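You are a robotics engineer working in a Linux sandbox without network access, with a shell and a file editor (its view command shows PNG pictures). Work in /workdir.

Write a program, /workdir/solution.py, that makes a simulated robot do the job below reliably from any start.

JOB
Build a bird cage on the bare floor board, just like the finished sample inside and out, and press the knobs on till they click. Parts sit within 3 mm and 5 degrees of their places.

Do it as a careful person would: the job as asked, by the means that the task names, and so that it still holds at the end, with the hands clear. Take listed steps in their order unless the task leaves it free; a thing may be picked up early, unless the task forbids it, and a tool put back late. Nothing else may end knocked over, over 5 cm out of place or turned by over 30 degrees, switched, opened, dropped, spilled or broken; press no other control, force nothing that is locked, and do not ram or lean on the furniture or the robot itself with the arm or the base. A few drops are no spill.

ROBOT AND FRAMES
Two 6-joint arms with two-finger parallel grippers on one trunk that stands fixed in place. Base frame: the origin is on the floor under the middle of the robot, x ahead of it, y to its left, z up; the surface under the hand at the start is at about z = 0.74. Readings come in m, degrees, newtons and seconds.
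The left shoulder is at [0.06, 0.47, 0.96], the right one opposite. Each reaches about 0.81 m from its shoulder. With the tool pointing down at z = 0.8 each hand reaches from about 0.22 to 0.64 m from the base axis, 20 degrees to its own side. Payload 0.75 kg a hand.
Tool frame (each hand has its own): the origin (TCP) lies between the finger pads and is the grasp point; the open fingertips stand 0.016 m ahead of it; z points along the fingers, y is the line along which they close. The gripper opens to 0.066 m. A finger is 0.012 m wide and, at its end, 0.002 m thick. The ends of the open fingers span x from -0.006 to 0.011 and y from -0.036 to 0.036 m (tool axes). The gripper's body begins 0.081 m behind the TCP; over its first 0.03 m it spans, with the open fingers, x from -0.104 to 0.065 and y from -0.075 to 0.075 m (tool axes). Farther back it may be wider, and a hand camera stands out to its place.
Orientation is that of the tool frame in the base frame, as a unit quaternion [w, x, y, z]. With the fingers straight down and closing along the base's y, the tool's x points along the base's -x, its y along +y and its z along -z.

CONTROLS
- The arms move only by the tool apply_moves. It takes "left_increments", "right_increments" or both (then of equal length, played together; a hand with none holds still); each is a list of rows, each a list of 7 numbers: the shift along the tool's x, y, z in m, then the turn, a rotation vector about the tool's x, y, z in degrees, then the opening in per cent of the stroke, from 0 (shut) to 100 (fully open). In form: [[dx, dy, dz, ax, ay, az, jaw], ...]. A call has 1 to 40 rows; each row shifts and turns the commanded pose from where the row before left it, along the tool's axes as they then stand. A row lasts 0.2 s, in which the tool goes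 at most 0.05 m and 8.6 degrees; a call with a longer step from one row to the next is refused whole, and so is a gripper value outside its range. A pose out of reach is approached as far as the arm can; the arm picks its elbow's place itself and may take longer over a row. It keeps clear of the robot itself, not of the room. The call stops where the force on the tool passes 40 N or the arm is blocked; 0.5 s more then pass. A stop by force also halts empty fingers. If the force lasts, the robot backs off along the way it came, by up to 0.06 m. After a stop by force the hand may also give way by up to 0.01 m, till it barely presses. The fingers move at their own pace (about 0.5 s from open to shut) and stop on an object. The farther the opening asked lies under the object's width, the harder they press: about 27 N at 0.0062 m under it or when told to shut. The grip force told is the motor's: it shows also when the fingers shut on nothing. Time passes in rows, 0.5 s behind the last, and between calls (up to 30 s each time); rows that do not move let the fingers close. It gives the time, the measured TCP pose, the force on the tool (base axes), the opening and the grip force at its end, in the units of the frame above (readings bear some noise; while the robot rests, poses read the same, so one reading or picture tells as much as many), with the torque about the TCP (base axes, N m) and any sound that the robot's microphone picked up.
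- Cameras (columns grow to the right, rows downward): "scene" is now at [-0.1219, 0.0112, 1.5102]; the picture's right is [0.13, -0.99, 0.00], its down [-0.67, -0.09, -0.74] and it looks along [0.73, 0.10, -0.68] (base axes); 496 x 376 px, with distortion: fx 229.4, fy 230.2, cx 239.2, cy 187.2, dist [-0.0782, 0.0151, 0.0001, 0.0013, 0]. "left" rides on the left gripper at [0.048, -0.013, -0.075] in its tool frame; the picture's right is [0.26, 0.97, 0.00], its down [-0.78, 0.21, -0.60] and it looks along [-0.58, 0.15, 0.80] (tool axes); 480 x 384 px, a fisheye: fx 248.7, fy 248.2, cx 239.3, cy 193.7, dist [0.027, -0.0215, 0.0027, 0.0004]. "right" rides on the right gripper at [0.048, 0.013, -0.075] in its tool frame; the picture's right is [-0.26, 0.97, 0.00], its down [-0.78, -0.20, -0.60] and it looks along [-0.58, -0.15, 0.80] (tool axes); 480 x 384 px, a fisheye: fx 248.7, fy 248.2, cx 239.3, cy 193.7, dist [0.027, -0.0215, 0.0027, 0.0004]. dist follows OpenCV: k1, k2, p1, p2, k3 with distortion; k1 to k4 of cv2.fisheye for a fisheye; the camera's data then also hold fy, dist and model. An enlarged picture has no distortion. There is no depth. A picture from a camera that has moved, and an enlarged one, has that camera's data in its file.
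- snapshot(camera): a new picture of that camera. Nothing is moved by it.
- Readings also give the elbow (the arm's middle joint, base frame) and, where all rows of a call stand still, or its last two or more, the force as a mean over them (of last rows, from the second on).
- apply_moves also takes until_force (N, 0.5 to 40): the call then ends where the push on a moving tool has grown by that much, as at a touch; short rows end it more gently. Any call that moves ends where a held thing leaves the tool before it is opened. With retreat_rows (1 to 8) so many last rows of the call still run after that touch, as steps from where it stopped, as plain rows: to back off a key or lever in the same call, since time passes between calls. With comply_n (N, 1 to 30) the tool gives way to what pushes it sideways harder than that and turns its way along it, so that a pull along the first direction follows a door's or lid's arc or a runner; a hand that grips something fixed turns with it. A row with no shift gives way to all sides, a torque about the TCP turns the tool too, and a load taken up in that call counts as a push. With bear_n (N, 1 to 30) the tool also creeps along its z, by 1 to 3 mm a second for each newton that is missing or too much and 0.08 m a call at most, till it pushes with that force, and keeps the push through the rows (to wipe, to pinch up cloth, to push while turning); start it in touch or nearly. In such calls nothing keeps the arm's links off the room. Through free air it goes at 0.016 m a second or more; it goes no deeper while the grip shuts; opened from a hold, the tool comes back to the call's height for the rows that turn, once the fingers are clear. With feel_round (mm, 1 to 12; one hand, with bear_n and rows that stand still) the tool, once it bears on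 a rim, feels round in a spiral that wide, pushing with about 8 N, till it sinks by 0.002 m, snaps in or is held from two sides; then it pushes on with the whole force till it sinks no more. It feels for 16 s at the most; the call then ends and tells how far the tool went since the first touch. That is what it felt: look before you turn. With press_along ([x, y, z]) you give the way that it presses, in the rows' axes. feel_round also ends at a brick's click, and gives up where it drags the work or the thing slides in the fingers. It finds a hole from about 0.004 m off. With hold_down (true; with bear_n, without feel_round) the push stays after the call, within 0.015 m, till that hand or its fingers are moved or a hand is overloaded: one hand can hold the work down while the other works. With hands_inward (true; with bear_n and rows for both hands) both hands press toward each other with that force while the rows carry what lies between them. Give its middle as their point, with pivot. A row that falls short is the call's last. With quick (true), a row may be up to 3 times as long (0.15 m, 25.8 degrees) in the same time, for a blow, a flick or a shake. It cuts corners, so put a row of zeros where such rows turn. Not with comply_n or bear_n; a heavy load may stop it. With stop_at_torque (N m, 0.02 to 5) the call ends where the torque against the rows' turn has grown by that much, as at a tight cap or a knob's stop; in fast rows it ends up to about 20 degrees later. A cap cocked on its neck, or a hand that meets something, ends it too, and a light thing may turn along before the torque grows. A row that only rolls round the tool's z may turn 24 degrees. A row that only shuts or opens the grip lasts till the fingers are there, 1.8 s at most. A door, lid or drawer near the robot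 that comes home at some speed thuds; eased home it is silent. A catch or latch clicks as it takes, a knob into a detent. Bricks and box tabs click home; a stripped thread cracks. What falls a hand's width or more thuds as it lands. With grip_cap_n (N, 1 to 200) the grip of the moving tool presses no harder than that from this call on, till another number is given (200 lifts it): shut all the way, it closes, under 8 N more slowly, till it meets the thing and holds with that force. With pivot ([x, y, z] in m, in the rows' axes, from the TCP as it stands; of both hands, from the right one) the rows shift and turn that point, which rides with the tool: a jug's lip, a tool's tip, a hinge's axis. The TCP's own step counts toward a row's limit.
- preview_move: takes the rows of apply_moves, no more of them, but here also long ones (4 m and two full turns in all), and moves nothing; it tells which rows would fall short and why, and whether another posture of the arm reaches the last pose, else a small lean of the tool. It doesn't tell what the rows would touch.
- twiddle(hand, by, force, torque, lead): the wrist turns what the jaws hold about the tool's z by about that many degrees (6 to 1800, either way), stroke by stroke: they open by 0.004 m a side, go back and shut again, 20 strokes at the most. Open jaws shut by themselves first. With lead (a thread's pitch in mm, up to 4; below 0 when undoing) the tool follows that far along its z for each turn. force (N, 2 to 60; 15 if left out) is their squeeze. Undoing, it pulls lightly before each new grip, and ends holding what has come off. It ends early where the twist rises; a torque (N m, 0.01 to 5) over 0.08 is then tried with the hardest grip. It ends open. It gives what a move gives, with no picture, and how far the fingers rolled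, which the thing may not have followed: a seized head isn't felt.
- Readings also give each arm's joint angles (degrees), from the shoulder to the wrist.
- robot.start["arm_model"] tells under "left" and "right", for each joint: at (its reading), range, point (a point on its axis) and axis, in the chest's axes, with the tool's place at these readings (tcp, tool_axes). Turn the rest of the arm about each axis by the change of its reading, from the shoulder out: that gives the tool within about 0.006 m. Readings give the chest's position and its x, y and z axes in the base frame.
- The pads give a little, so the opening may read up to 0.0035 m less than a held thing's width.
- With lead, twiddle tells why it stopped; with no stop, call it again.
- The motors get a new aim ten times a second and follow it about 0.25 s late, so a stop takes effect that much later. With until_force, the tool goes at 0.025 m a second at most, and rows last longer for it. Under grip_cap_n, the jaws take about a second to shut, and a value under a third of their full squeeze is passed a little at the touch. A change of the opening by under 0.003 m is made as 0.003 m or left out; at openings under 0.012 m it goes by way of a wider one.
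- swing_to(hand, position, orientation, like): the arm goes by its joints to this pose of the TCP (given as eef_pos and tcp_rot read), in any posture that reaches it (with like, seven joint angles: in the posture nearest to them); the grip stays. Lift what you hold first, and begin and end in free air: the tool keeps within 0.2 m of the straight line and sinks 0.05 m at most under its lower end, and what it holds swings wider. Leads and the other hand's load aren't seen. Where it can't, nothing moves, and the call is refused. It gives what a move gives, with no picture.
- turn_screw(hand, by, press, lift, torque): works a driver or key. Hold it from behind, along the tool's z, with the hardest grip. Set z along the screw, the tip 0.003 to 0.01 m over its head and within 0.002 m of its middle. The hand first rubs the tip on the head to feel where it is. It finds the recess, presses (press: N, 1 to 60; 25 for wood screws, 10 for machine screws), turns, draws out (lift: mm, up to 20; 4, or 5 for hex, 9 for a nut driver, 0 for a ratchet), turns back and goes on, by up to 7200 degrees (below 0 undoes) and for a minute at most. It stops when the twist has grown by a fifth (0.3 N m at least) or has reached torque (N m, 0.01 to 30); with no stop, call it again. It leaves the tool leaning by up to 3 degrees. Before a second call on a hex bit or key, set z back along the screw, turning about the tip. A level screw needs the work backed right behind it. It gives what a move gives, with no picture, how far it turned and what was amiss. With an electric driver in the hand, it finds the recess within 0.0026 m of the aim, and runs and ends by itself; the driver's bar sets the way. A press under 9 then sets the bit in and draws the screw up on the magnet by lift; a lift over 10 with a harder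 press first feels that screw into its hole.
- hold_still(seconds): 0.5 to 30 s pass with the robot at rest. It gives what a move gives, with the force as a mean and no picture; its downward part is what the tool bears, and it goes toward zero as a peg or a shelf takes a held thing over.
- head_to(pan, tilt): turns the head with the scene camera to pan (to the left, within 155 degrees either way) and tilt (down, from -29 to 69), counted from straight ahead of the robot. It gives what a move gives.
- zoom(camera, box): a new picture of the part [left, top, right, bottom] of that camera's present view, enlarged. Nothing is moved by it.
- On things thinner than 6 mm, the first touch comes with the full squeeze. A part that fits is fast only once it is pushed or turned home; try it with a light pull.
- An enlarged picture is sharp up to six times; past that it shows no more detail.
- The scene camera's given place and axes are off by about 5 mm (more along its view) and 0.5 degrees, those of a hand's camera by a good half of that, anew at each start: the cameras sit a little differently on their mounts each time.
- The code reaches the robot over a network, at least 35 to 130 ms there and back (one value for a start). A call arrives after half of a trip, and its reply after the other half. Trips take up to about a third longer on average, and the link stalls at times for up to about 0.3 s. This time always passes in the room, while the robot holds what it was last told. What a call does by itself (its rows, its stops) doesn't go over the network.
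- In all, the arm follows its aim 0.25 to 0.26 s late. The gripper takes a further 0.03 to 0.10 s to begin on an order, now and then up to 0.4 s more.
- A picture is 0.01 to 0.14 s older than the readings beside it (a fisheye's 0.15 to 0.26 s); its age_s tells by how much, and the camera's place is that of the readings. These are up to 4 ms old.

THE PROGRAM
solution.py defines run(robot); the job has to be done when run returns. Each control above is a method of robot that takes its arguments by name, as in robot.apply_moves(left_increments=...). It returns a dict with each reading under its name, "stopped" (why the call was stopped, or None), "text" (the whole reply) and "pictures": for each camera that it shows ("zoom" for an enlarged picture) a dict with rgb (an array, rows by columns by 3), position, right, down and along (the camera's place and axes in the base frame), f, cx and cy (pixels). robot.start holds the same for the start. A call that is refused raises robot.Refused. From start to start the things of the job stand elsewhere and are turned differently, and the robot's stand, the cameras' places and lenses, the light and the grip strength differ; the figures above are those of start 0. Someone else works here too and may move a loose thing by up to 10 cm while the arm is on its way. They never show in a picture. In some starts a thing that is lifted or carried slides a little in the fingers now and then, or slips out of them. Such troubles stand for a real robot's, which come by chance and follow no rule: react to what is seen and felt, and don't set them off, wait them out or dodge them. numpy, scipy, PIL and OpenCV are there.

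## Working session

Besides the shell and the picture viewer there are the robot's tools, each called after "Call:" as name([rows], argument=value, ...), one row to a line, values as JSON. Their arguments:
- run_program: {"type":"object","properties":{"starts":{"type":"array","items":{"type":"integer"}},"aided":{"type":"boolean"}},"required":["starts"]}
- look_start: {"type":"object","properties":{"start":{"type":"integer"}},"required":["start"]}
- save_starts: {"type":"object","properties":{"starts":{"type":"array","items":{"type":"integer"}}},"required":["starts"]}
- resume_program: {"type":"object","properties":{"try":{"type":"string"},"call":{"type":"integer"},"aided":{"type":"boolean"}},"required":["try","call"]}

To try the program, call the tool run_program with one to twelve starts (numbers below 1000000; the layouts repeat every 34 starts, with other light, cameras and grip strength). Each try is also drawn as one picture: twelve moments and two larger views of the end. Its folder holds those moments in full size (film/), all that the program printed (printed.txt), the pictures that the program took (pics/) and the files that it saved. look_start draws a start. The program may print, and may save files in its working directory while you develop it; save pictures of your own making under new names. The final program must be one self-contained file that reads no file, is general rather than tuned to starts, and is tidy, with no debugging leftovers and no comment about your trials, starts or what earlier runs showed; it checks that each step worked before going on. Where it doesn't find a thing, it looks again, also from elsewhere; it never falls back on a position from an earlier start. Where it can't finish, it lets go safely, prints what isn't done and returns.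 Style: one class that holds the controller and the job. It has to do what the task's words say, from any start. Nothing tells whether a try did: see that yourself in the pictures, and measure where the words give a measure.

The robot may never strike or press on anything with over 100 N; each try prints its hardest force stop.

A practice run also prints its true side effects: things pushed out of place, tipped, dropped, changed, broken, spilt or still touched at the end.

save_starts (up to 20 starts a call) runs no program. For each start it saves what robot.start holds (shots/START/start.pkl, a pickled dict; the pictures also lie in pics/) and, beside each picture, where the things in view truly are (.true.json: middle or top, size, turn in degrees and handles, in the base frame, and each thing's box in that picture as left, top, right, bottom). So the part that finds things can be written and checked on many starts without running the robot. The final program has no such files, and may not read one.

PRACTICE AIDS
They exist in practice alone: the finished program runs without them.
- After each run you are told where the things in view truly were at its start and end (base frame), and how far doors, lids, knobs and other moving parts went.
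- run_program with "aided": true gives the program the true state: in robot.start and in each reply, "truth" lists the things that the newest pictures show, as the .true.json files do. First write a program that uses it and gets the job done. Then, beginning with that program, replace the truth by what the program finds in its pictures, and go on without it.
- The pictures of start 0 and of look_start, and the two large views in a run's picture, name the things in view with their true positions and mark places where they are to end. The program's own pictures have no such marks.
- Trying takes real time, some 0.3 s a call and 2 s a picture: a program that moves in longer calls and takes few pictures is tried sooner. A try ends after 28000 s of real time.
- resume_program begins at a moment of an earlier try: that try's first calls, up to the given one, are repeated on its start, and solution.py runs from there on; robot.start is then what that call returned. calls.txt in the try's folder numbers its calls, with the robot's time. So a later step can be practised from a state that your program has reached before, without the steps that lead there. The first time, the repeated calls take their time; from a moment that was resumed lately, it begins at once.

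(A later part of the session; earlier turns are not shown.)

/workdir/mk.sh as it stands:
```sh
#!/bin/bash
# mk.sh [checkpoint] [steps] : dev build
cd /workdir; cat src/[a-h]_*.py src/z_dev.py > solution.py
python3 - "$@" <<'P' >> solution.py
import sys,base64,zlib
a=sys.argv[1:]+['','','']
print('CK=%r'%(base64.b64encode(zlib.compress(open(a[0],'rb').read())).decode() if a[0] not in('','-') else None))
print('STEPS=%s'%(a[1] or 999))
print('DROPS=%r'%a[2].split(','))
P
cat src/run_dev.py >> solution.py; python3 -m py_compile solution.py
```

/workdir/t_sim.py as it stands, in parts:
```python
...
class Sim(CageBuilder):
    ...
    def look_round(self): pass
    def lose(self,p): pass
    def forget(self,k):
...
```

Call:
resume_program(try="028_start146", call=462)

```text
start 146: the program ran to its end; ended at 1003 s after 305 calls; force stops 0; side effects: none; picture: runs/033_start146/film.png
truly, at the start (base frame, m): cage floor board middle [0.551, 0.069, 0.75], turned -89.0 degrees; cage post middle [0.45, -0.169, 0.84], turned -87.0 degrees; cage post middle [0.452, -0.219, 0.84], turned -87.0 degrees; cage post middle [0.455, -0.269, 0.84], turned -87.0 degrees; cage post middle [0.458, -0.319, 0.84], turned -87.0 degrees; short cage wall middle [0.489, 0.406, 0.822], turned -75.0 degrees; short cage wall middle [0.557, 0.424, 0.822], turned -75.0 degrees; cage door wall middle [0.625, 0.442, 0.822], turned -75.0 degrees; long cage wall middle [0.692, 0.461, 0.822], turned -75.0 degrees; bird perch middle [0.447, -0.12, 0.788], turned -87.0 degrees; seed cup middle [0.371, -0.249, 0.756], turned 102.0 degrees; cage roof middle [0.681, -0.204, 0.76], turned 15.0 degrees; corner knob middle [0.592, 0.294, 0.75], turned -61.0 degrees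; corner knob middle [0.376, -0.169, 0.75], turned -22.0 degrees; corner knob middle [0.384, -0.068, 0.75], turned -72.0 degrees; corner knob middle [0.501, 0.262, 0.75], turned 20.0 degrees
truly, at the end (base frame, m): cage floor board middle [0.457, 0.044, 0.75], turned -1.0 degrees; cage post middle [0.567, 0.118, 0.84], turned -91.0 degrees; cage post middle [0.35, 0.122, 0.84], turned 89.0 degrees; cage post middle [0.348, -0.013, 0.84], turned -1.0 degrees; cage post middle [0.564, -0.018, 0.84], turned 179.0 degrees; short cage wall middle [0.565, 0.05, 0.834], turned -91.0 degrees; short cage wall middle [0.349, 0.054, 0.834], turned -91.0 degrees; cage door wall middle [0.455, -0.015, 0.834], turned -1.0 degrees; long cage wall middle [0.459, 0.12, 0.834], turned -1.0 degrees; bird perch middle [0.413, 0.054, 0.788], turned -1.0 degrees; seed cup middle [0.509, 0.051, 0.762], turned 176.0 degrees; cage roof middle [0.681, -0.204, 0.76], turned 15.0 degrees; corner knob middle [0.592, 0.294, 0.75], turned -61.0 degrees; corner knob middle [0.376, -0.169, 0.75], turned -22.0 degrees; corner knob middle [0.427, -0.478, 0.75], turned -153.0 degrees; corner knob middle [0.501, 0.262, 0.75], turned 20.0 degrees
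e+left+right ok long wall 4/wallR:0.81/1159 board:0.72/232 perch 1/postR:0.90/118 all 0.82 strain 2.7 moved [ 0.46  0.22 -0.55] [-0.01 -0.13  0.05] 0.7s
   corners [  0.08   0.39 -55.36   0.87  -0.1  -55.49] posts [-0.01  0.37  0.06  0.92]
  [245@762] match scene+right ok long wall 4/wallR:0.82/565 board:0.78/132 perch 1/postR:0.96/118 all 0.79 strain 1.1 moved [ 0.47 -0.11 -0.06] [-0.01 -0.17 -0.03] 0.4s
   corners [  0.6    0.03 -95.09   1.04  -0.47 -95.08] posts [-0.41  0.09  0.35  0.34]
  [246@767] match scene+left+right ok long wall 4/wallR:0.86/948 board:0.80/294 perch 1/postR:0.88/206 all 0.83 strain 4.5 moved [ 0.32  0.19 -0.05] [0.01 0.03 0.17] 0.6s
END 10 clicked 0 fails 1 cpu 69
```

```bash
cd /workdir; grep -v "audit" runs/033_start146/printed.txt | grep -v '^ *$' | cut -c1-130 | grep -v "^  \[" | head -60
```

```text
== @469 [145] fallen short wall 2/wallR [350.36  57.95 839.65] up [ 0.08 -0.02  1.  ]
   jaws @475 0 -> 4.8
   leans [-0.11 -0.02  0.14  0.27 -0.01 -0.46 -0.12 -0.18]
== @486 t=688 fit short wall 2/wallR left cost 0.0 tilt 9 to [350.2   55.09 760.  ]
   corners [ 2.73 -0.02  3.02 -1.17 -0.72  9.99] posts [-0.25  0.16 -0.27  0.13]
   corners [ 1.76 -0.54 -4.45 -0.14 -0.79  3.18] posts [ 0.07 -0.08  0.09 -0.04]
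   corners [ 0.53 -0.25 -4.52  1.95 -0.71  3.3 ] posts [-0.76 -0.09  0.11 -0.07]
   corners [  1.29  -0.53 -13.85   1.84  -0.74  -6.05] posts [-1.51 -0.71 -0.09 -0.03]
   corners [  1.43  -0.31 -18.21   0.02  -0.26 -17.53] posts [ 0.06 -1.27  0.05 -1.03]
   corners [  0.55  -0.06 -54.73   0.76   0.22 -54.57] posts [ 0.16 -0.41  0.   -0.19]
   corners [  0.33   0.05 -95.77   0.9   -0.5  -95.5 ] posts [ 0.23 -0.43 -0.   -0.24]
   leans [-0.06  0.   -0.07  0.07 -0.26 -0.01  0.04 -0.18]
== @550 t=748 fit door wall 3/wallR left cost 1.4 tilt 50 to [457.08 -15.09 760.  ]
   jaws @557 0 -> 5.0
   corners [ 1.01 -2.23  0.82  0.6  -2.27 10.75] posts [-0.14 -0.03  0.27  0.32]
   corners [ 2.16 -0.63 -4.72 -0.64  0.05  3.52] posts [ 0.04  0.04  0.02 -0.1 ]
   corners [-0.56 -1.78 -6.07  2.8  -2.18  2.29] posts [-0.78 -0.58 -0.09 -0.2 ]
   corners [  0.24  -0.34 -12.08   3.05  -1.3   -4.71] posts [-1.52 -0.58  0.36  0.15]
   corners [  1.85  -0.37 -18.11  -0.09  -0.15 -16.96] posts [ 0.05 -1.17  0.52 -2.25]
   corners [  0.31   1.11 -55.48   1.38   0.1  -56.09] posts [ 0.04 -1.17  0.45 -0.22]
   corners [  0.45   1.24 -96.17   1.16   0.26 -96.05] posts [ 0.04 -1.17  0.36 -0.88]
   leans [ 0.06 -0.13 -0.25  0.1  -0.56  0.1  -0.1  -0.08]
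== @614 t=837 fit short wall 1/wallR left cost 2.0 tilt 70 to [566.31  51.15 760.  ]
   jaws @620 0 -> 4.8
   corners [ 0.82  1.8   4.59  0.06  1.61 12.11] posts [-0.07 -0.09 -0.04  0.19]
   corners [ 0.35  0.98 -6.33  0.32  1.69  1.23] posts [ 0.16  0.02 -0.06  0.08]
   corners [ 0.33  1.42 -4.42  0.42  1.75  3.56] posts [ 0.11 -0.12 -0.04 -0.03]
   corners [  0.47  -0.12 -14.64   1.22   0.12  -6.74] posts [-0.87 -0.88 -0.04 -0.55]
   corners [  0.57  -0.11 -19.2    0.53   0.64 -18.98] posts [-0.08 -0.24  0.41 -0.49]
   corners [ -0.05  -0.57 -56.65   1.78   0.51 -56.96] posts [-0.74  0.43  0.38 -0.5 ]
   corners [  1.27  -0.59 -93.95   0.97   0.48 -93.58] posts [ 0.03  0.45  1.65 -0.95]
   leans [ 0.13 -0.21 -0.32  0.11 -0.52  0.04  0.62  0.41]
== @686 t=913 pull wallR left cost 0.0 tilt 15 width 16 to [564.61 429.21] -63
   jaws @692 0 -> 15.5
   leans [ 0.01 -0.26 -0.35  0.17 -0.46  0.01  0.53  0.31]
== @708 t=939 fit long wall 4/wallR left cost 0.5 tilt 30 to [459.62 121.04 760.  ]
   jaws @715 0 -> 5.0
   corners [ 2.12 -0.97  3.86 -1.12 -1.67 11.45] posts [-0.05  0.01  0.06  0.31]
   corners [ 2.03  1.52 -4.72 -0.94  0.91  3.37] posts [-0.04  0.02  0.03 -0.14]
   corners [-0.56  0.15 -4.9   2.31 -0.07  2.87] posts [-0.73 -0.02  0.01 -0.08]
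   corners [ -0.06   0.31 -13.83   2.77  -0.79  -6.65] posts [-1.55 -0.    0.16 -0.15]
   corners [ -0.29  -0.43 -18.38   1.51  -0.33 -18.59] posts [-0.37  0.04 -0.03 -0.08]
   corners [  0.08   0.39 -55.36   0.87  -0.1  -55.49] posts [-0.01  0.37  0.06  0.92]
   corners [  0.6    0.03 -95.09   1.04  -0.47 -95.08] posts [-0.41  0.09  0.35  0.34]
END 10 clicked 0 fails 1 cpu 69
```

```bash
cd /workdir; ./mk.sh runs/028_start131/ck332.pkl 7
```

```text
(no output)
```

Call:
resume_program(try="028_start131", call=332)

```text
start 131: the program ran to its end; ended at 914 s after 305 calls; force stops 0; side effects: none; picture: runs/034_start131/film.png
truly, at the start (base frame, m): cage floor board middle [0.579, 0.041, 0.75], turned 91.0 degrees; cage post middle [0.435, -0.259, 0.84], turned -89.0 degrees; cage post middle [0.436, -0.309, 0.84], turned -89.0 degrees; cage post middle [0.437, -0.359, 0.84], turned -89.0 degrees; cage post middle [0.438, -0.409, 0.84], turned -89.0 degrees; short cage wall middle [0.494, 0.27, 0.822], turned -84.0 degrees; short cage wall middle [0.563, 0.277, 0.822], turned -84.0 degrees; cage door wall middle [0.633, 0.285, 0.822], turned -84.0 degrees; long cage wall middle [0.703, 0.293, 0.822], turned -84.0 degrees; bird perch middle [0.434, -0.209, 0.788], turned -89.0 degrees; seed cup middle [0.532, -0.129, 0.756], turned -106.0 degrees; cage roof middle [0.705, -0.318, 0.76], turned -78.0 degrees; corner knob middle [0.437, 0.166, 0.75], turned -169.0 degrees; corner knob middle [0.396, 0.28, 0.75], turned -128.0 degrees; corner knob middle [0.403, -0.019, 0.75], turned 168.0 degrees; corner knob middle [0.362, -0.393, 0.75], turned 4.0 degrees
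truly, at the end (base frame, m): cage floor board middle [0.427, -0.032, 0.75], turned 89.0 degrees; cage post middle [0.353, 0.077, 0.84], turned 89.0 degrees; cage post middle [0.348, -0.139, 0.84], turned -91.0 degrees; cage post middle [0.488, 0.075, 0.84], turned 89.0 degrees; cage post middle [0.484, -0.141, 0.84], turned 177.0 degrees; short cage wall middle [0.416, -0.14, 0.834], turned -1.0 degrees; short cage wall middle [0.421, 0.076, 0.834], turned -1.0 degrees; cage door wall middle [0.487, -0.033, 0.834], turned -91.0 degrees; long cage wall middle [0.672, 0.328, 0.822], turned -70.0 degrees; bird perch middle [0.418, -0.077, 0.788], turned -91.0 degrees; seed cup middle [0.42, 0.021, 0.762], turned -94.0 degrees; cage roof middle [0.705, -0.318, 0.76], turned -78.0 degrees; corner knob middle [0.437, 0.166, 0.75], turned -169.0 degrees; corner knob middle [0.396, 0.28, 0.75], turned -128.0 degrees; corner knob middle [0.541, -0.341, 0.75], turned 159.0 degrees; corner knob middle [0.362, -0.393, 0.75], turned 4.0 degrees
  [303@622] best_of scene post 3/postR n=1 worth 16.81 at [ 346.12 -135.7   840.49] -92 0.0s
  [304@623] best_of scene post 5/postR n=1 worth 2.45 at [ 482.11 -137.93  840.5 ] 180 0.0s
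  [305@624] best_of scene post 4/postR n=1 worth 5.88 at [485.92  78.61 840.51] 89 0.0s
   leans [-0.06 -0.64  0.78 -0.18  0.17  0.69  0.16 -0.31]
== @624 t=894 pull wallR left cost 0.0 tilt 15 width 16 to [571.67 298.73] -69
  [306@628] match scene+left ok wallR:0.89/572 long wall 4/wallR:0.95/274 all 0.91 strain 0.6 moved [-0.2  -0.05  0.  ] [-0.   -0.   -0.05] 0.1s
   jaws @630 0 -> 15.4
  [307@637] best_of scene+left wallR n=9 worth 355.30 at [571.34 295.88 755.  ] -70 1.1s
END 9 clicked 0 fails 2 cpu 98
```

```bash
cd /workdir; grep -v '^ *$' runs/034_start131/printed.txt | cut -c1-130 | grep -v "^  \[.*match\|corners\|jaws\|n=1 " | head -50;  ./mk.sh runs/028_start135/ck514.pkl 12
```

```text
   audit board 0.74 2408
   audit post rack 0.84 310
   audit wall rack 0.87 2305
   audit roof 0.85 776
  [150@338] best_of scene post 3/postR n=67 worth 59.32 at [ 345.63 -135.17  841.09] -92 2.8s
  [152@339] best_of scene post 5/postR n=67 worth 0.00 at [ 481.78 -137.66  840.5 ] -91 2.7s
  [155@342] best_of scene+right post 5/postR n=67 worth 0.00 at [ 481.85 -137.65  840.5 ] -91 5.3s
the post 5 of the post rack isn't seen in its place
   audit board 0.9 2027
   audit post rack 0.85 307
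   audit wall rack 0.87 2321
   audit roof 0.84 775
  [g@347] post 5/postR scene 0.96@[ 442 -217  746] 0.95@[ 423 -209  772] 0.95@[ 433 -217  752] 0.3s
  [g@347] post 5/postR scene 0.95@[ 431 -214  758] 0.95@[ 433 -214  754] 0.92@[ 423 -212  765] 0.3s
  [g@347] post 5/postR scene 0.88@[359 681 758] 0.87@[420 652 798] 0.87@[354 683 749] 0.2s
  [g@350] post 5/postR right+scene 0.94@[ 426 -209  770] 0.93@[ 425 -209  767] 0.93@[ 426 -209  769] 0.7s
  [g@350] post 5/postR scene+right 0.93@[ 424 -210  770] 0.92@[ 427 -209  769] 0.89@[ 425 -210  766] 0.6s
  [156@350] best_of right+scene post 5/postR n=17 worth 135.42 at [ 422.28 -210.3   769.8 ] -81 1.3s
== @350 [156] fallen post 5/postR [ 422.28 -210.3   769.8 ] up [-0.01  1.    0.  ]
== @350 t=545 fit post 5/postR right cost 3.3 tilt 45 to [ 482.   -137.55  760.  ]
   plug off -7.9 [0.22 0.27 5.04] [-0.18  0.58  1.1 ] tool [-1.5  -0.69 -0.99]
   audit board 0.88 2074
   audit post rack 0.95 306
   audit wall rack 0.85 386
   audit roof 0.67 345
  [189@397] best_of scene post 3/postR n=67 worth 62.03 at [ 346.05 -135.24  840.51] -91 2.7s
   leans [-0.05 -0.17  0.15  0.19  0.4   0.37 -0.35  0.13]
== @399 t=624 fit short wall 2/wallR left cost 0.3 tilt 20 to [417.86  79.6  760.  ]
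   audit board 0.85 2578
   audit post rack 0.95 305
   audit wall rack 0.85 1092
   audit roof 0.85 781
  [223@473] best_of scene post 4/postR n=67 worth 49.22 at [485.56  78.25 841.12] 89 2.7s
   leans [-0.27 -0.26  0.33  0.29  0.27  0.4  -0.48  0.89]
== @473 t=701 fit door wall 3/wallR left cost 1.7 tilt 50 to [483.88 -29.59 760.  ]
   audit board 0.88 2931
   audit post rack 0.96 306
   audit wall rack 0.86 1340
   audit roof 0.8 129
  [247@546] best_of scene post 3/postR n=67 worth 61.05 at [ 345.97 -135.17  841.  ] -91 2.9s
   leans [-0.26 -0.46  0.14 -0.09  0.23  0.52  0.17 -0.12]
== @548 t=775 pass short wall 1/wallR left cost 2.4 tilt 10 to [289.06 -11.62 983.35]
   audit board 0.87 2610
   audit post rack 0.96 307
   audit wall rack 0.85 1366
   audit roof 0.78 359
  [263@574] best_of scene post 3/postR n=67 worth 63.02 at [ 346.   -135.15  840.96] -92 2.9s
   leans [-0.27 -0.51  0.32 -0.15  0.3   0.6   0.03 -0.03]
== @576 t=831 fit short wall 1/wallR right cost 0.5 tilt 9 to [ 414.08 -136.17  760.  ]
   audit board 0.84 2714
```

Call:
resume_program(try="028_start135", call=514)

```text
start 135: the program ran to its end; ended at 1231 s after 312 calls; force stops 0; side effects: none; picture: runs/035_start135/film.png
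truly, at the start (base frame, m): cage floor board middle [0.464, 0.059, 0.75], turned -101.0 degrees; cage post middle [0.303, -0.214, 0.84], turned -96.0 degrees; cage post middle [0.298, -0.264, 0.84], turned -96.0 degrees; cage post middle [0.292, -0.313, 0.84], turned -96.0 degrees; cage post middle [0.287, -0.363, 0.84], turned -96.0 degrees; short cage wall middle [0.393, 0.333, 0.822], turned -85.0 degrees; short cage wall middle [0.463, 0.339, 0.822], turned -85.0 degrees; cage door wall middle [0.533, 0.346, 0.822], turned -85.0 degrees; long cage wall middle [0.603, 0.352, 0.822], turned -85.0 degrees; bird perch middle [0.308, -0.164, 0.788], turned -96.0 degrees; seed cup middle [0.416, -0.139, 0.756], turned 110.0 degrees; cage roof middle [0.548, -0.337, 0.76], turned -8.0 degrees; corner knob middle [0.284, 0.295, 0.75], turned 111.0 degrees; corner knob middle [0.324, 0.372, 0.75], turned 85.0 degrees; corner knob middle [0.267, 0.18, 0.75], turned 158.0 degrees; corner knob middle [0.291, 0.049, 0.75], turned 155.0 degrees
truly, at the end (base frame, m): cage floor board middle [0.358, 0.031, 0.75], turned 179.0 degrees; cage post middle [0.465, -0.048, 0.84], turned 88.0 degrees; cage post middle [0.248, -0.045, 0.84], turned 179.0 degrees; cage post middle [0.251, 0.091, 0.84], turned -2.0 degrees; cage post middle [0.467, 0.088, 0.84], turned -89.0 degrees; short cage wall middle [0.466, 0.02, 0.834], turned 89.0 degrees; short cage wall middle [0.249, 0.023, 0.834], turned -91.0 degrees; cage door wall middle [0.359, 0.089, 0.834], turned -1.0 degrees; long cage wall middle [0.356, -0.046, 0.834], turned -1.0 degrees; bird perch middle [0.403, 0.021, 0.788], turned -1.0 degrees; seed cup middle [0.306, 0.023, 0.762], turned 137.0 degrees; cage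 roof middle [0.358, 0.022, 0.93], turned -1.0 degrees; corner knob middle [0.467, 0.088, 0.932], turned 76.0 degrees; corner knob middle [0.248, -0.045, 0.932], turned -179.0 degrees; corner knob middle [0.465, -0.048, 0.932], turned 76.0 degrees; corner knob middle [0.251, 0.091, 0.932], turned -178.0 degrees
tR:0.77/81 all 0.74 strain 1.9 moved [0.07 0.   0.04] [-0.12 -0.    0.19] 0.6s
   plug off -6.9 [ 0.05 -0.38  9.02] [-0.02 -0.35  0.04] tool [-0.9  -0.13 -0.01]
  [273@810] match scene+left+right ok knob 2:0.93/296 board:0.93/40 perch 1/postR:0.71/163 all 0.79 strain 6.6 moved [-0.57  0.14  1.87] [-0.18 -0.13 -0.04] 0.6s
   audit board 0.86 2200
   audit post rack 0.91 370
   audit wall rack 0.8 446
== @813 press knob 2
  [274@818] match scene+right ok knob 2:0.97/142 board:0.85/37 perch 1/postR:0.64/129 all 0.79 strain 2.5 moved [0.03 0.07 0.01] [-0.05  0.17  0.03] 0.4s
  TEXT 822 heard: snap
   press 22 [0.97 0.55 0.1 ] [7.1, 7.5, 21.5]
The cage is built.
END 15 clicked 4 fails 1 cpu 100
```

```bash
cd /workdir; cp -r src src_ctx9a; cat runs/03[0-5]*/printed.txt | grep audit | awk '{v=$(NF-1); c=$NF; if(v<0.66) print}' | sort | uniq -c; sed -i 's/def lose(self,p): pass/def lose(self,p): pass/' t_sim.py; (timeout 570 python3 t_sim.py 0 1 2 3 4 5 6 7 8 9 10 11 12 13 14 15 16 > sim_new.txt 2>&1); cut -c1-260 sim_new.txt
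```

```text
      1    audit board 0.6 1770
      1    audit board 0.6 938
      1    audit board 0.63 1772
      1    audit post rack 0.0 0
 0 15 (0.36,0.07,75) 45s > k2L3.6 PbL0.0 > k1L3.5 cupL3.6 p2L1.0 perch1R0.3 p4R0.2 p5R0.1 p3R0.7 s2L0.0 s1L0.6 door3L0.6 long4L0.8 roofR0.5 k1L2.4 k3L2.4 k2L2.5 > k4R3.2 k4R2.6 | The cage is built.
 1 15 (0.38,0.07,165) 51s > cupL1.2 > k4L2.3 PbR3.3 PbL0.2 cupL1.9 p2R0.4 p4R0.3 perch1R0.4 p3R0.8 p5R0.3 s1L0.1 long4L0.5 door3L0.1 s2L1.5 roofR0.6 k4L2.5 k3R2.5 k1L2.6 k2R3.1 | The cage is built.
 2 15 (0.44,-0.08,-90) 47s > cupR0.7 > k3L3.8 PbR0.8 cupR1.2 p2R0.6 p4R0.2 perch1R0.1 p5R0.1 p3R0.1 s2L0.7 door3L1.3 ~ s1L3.0 s1R0.0 s1R0.5 PwL0.0 long4L2.7 roofR1.3 k3L2.6 k1L2.8 > k4L4.1 k4L2.5 ~ k2L5.6 k2R0.0 k2R0.3 | The cage is built.
 3 15 (0.38,0.12,-0) 57s HbL0.4 > k2L2.7 > k3L4.5 PbL6.0 > k4L4.6 cupR4.7 p2L0.5 p5R0.6 perch1L0.4 nv p4R0.2 nv p3R0.9 s2L0.1 long4L0.1 door3L0.3 s1L0.5 roofR1.1 k3L2.5 k4L2.7 k2L2.8 k1L3.8 | The cage is built.
 4 15 (0.42,0.08,0) 54s HbL6.3 PbL3.7 > k3L1.7 cupR3.2 p2L0.4 p3R0.6 p4R0.6 perch1R0.4 p5R0.1 s2L0.1 s1L1.0 door3L1.2 PwL0.0 long4L1.4 roofR1.0 k3L2.4 k1L2.5 k2L2.8 > k4L4.1 k4L2.9 | The cage is built.
 5 15 (0.36,-0.02,-105) 56s > k1L2.3 > k3R2.5 PbR0.1 > k2L2.0 > k4R8.1 cupR1.2 p2R0.3 p4R0.2 p5R0.0 nv perch1R0.2 p3R0.2 door3L0.2 s1L0.1 long4L1.5 s2L2.2 roofR0.1 k3R2.4 k1L2.4 k4R2.6 k2L2.9 | The cage is built.
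 6 15 (0.44,0.02,-45) 55s HbL6.2 > cupR1.4 > k3L2.6 PbR1.5 cupR2.4 p2R0.9 p3R0.3 p5R0.2 perch1R0.4 p4R0.1 s1L0.2 door3L0.4 long4L0.7 ~ s2L10.4 s2R0.0 s2R0.0 roofR0.3 k3L2.8 k1L2.9 k2R4.3 > k4L2.5 k4L2.6 | The cage is built.
 7 15 (0.42,0.10,-0) 47s > k3L2.1 > k2L3.8 HbL1.9 > cupL1.8 PbL0.8 cupL2.0 p2L0.4 p5R0.5 perch1R0.5 p4R0.2 nv p3L1.1 s1L0.1 long4L0.1 door3L0.7 s2L1.0 roofR1.3 k2L2.4 k3L2.4 k4R2.5 > k1L5.6 k1L2.6 | The cage is built.
 8 15 (0.36,-0.00,-105) 46s > k3L2.1 > k1L2.8 PbR0.4 cupR1.2 p2R0.4 p4R0.2 p5R0.1 perch1R1.1 p3R0.3 nv door3L0.2 s1L0.1 long4L1.3 s2L1.6 roofR0.1 k1L2.4 k3L2.5 k4R2.8 k2R2.8 | The cage is built.
 9 15 (0.44,0.02,15) 54s HbL2.4 > k3L2.9 PbL1.6 cupR3.7 p2L2.4 perch1R0.1 p4R0.2 p5R0.2 p3R0.4 s2L0.2 s1L1.0 ~ door3L6.8 door3R0.0 door3R0.2 PwL0.0 long4L1.4 PwL0.0 roofR0.3 k1L2.4 k4L2.5 k3L2.6 > k2L2.9 k2L2.7 | The cage is built.
10 15 (0.50,0.07,-40) 107s HbL3.5 PbR7.9 PbR15.7 HbL1.6 PbR14.7 HbL1.8 HbL2.6 cupR4.5 p2L2.9 nv perch1R1.2 p3R0.3 p5R4.0 p4R0.1 s1L0.2 door3L0.4 ~ s2L3.9 s2R0.0 s2R1.5 PwL0.0 long4L0.8 > roofR3.4 roofR1.5 k2R2.7 k3R2.8 k1L3.3 k4L4.2 | the board can't be dragge
11 15 (0.36,0.05,75) 54s > cupL0.8 > k3R3.8 > k2R4.2 PbL0.1 cupL1.2 p2R0.1 perch1R0.1 p4R0.3 p3R0.5 p5R1.2 s2L0.0 long4L0.1 s1L0.7 door3L0.8 roofR0.4 k2R2.4 k1L2.5 k3R2.5 k4L2.5 | The cage is built.
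12 15 (0.40,-0.03,-105) 56s HbL5.5 > k4R3.4 PbL11.2 PbR2.2 cupR1.3 p2R0.4 p4R0.2 perch1R0.7 p5R0.1 p3R0.2 s2L0.2 door3L0.6 s1L2.2 PwL0.0 long4L2.6 roofR0.3 k4R2.6 k1L2.9 k2L3.7 > k3L2.3 k3L2.5 | The cage is built.
13 15 (0.38,0.08,-90) 50s > k2L2.6 > k3L2.7 PbR1.3 > k1L7.1 cupR2.1 p3R0.2 perch1L3.6 p2L3.0 p4R0.5 p5R0.2 door3L0.1 s2L0.1 long4L0.4 s1L1.1 roofR0.4 k4R2.5 k2L2.5 k3L2.6 k1L2.8 | The cage is built.
14 15 (0.36,-0.00,-105) 55s > k4L2.5 PbR1.2 > k3L3.2 > cupL3.8 cupL2.3 p2R0.4 p4R0.2 perch1R1.1 p5R0.1 p3R0.2 s2L0.1 door3L0.2 long4L1.2 s1L1.3 roofR0.1 k4L2.4 k2L2.5 k3L2.5 k1L3.3 | The cage is built.
15 15 (0.40,0.03,75) 57s > cupL1.4 > k1L3.2 PbL2.3 > k4L3.7 cupL1.2 p2R0.3 p4R0.2 nv perch1R0.1 p3R0.1 p5R0.9 s1L0.1 long4L0.4 s2L1.1 door3L1.6 roofR0.3 k4L2.6 k2L3.1 k1L3.4 > k3L3.4 k3L2.6 | The cage is built.
16 15 (0.38,-0.00,75) 52s PbL0.6 > k2L2.5 > k3R2.2 > k4L3.2 cupR2.4 p2R0.4 p4R0.2 perch1R0.1 p5R0.1 p3R0.3 s2L0.1 s1L1.5 door3L1.5 PwL0.0 long4L1.2 roofR0.2 k4L2.4 k3R2.4 k2L2.5 k1L3.0 | The cage is built.
```

```bash
cd /workdir; ./mk.sh - 999
```

```text
(no output)
```

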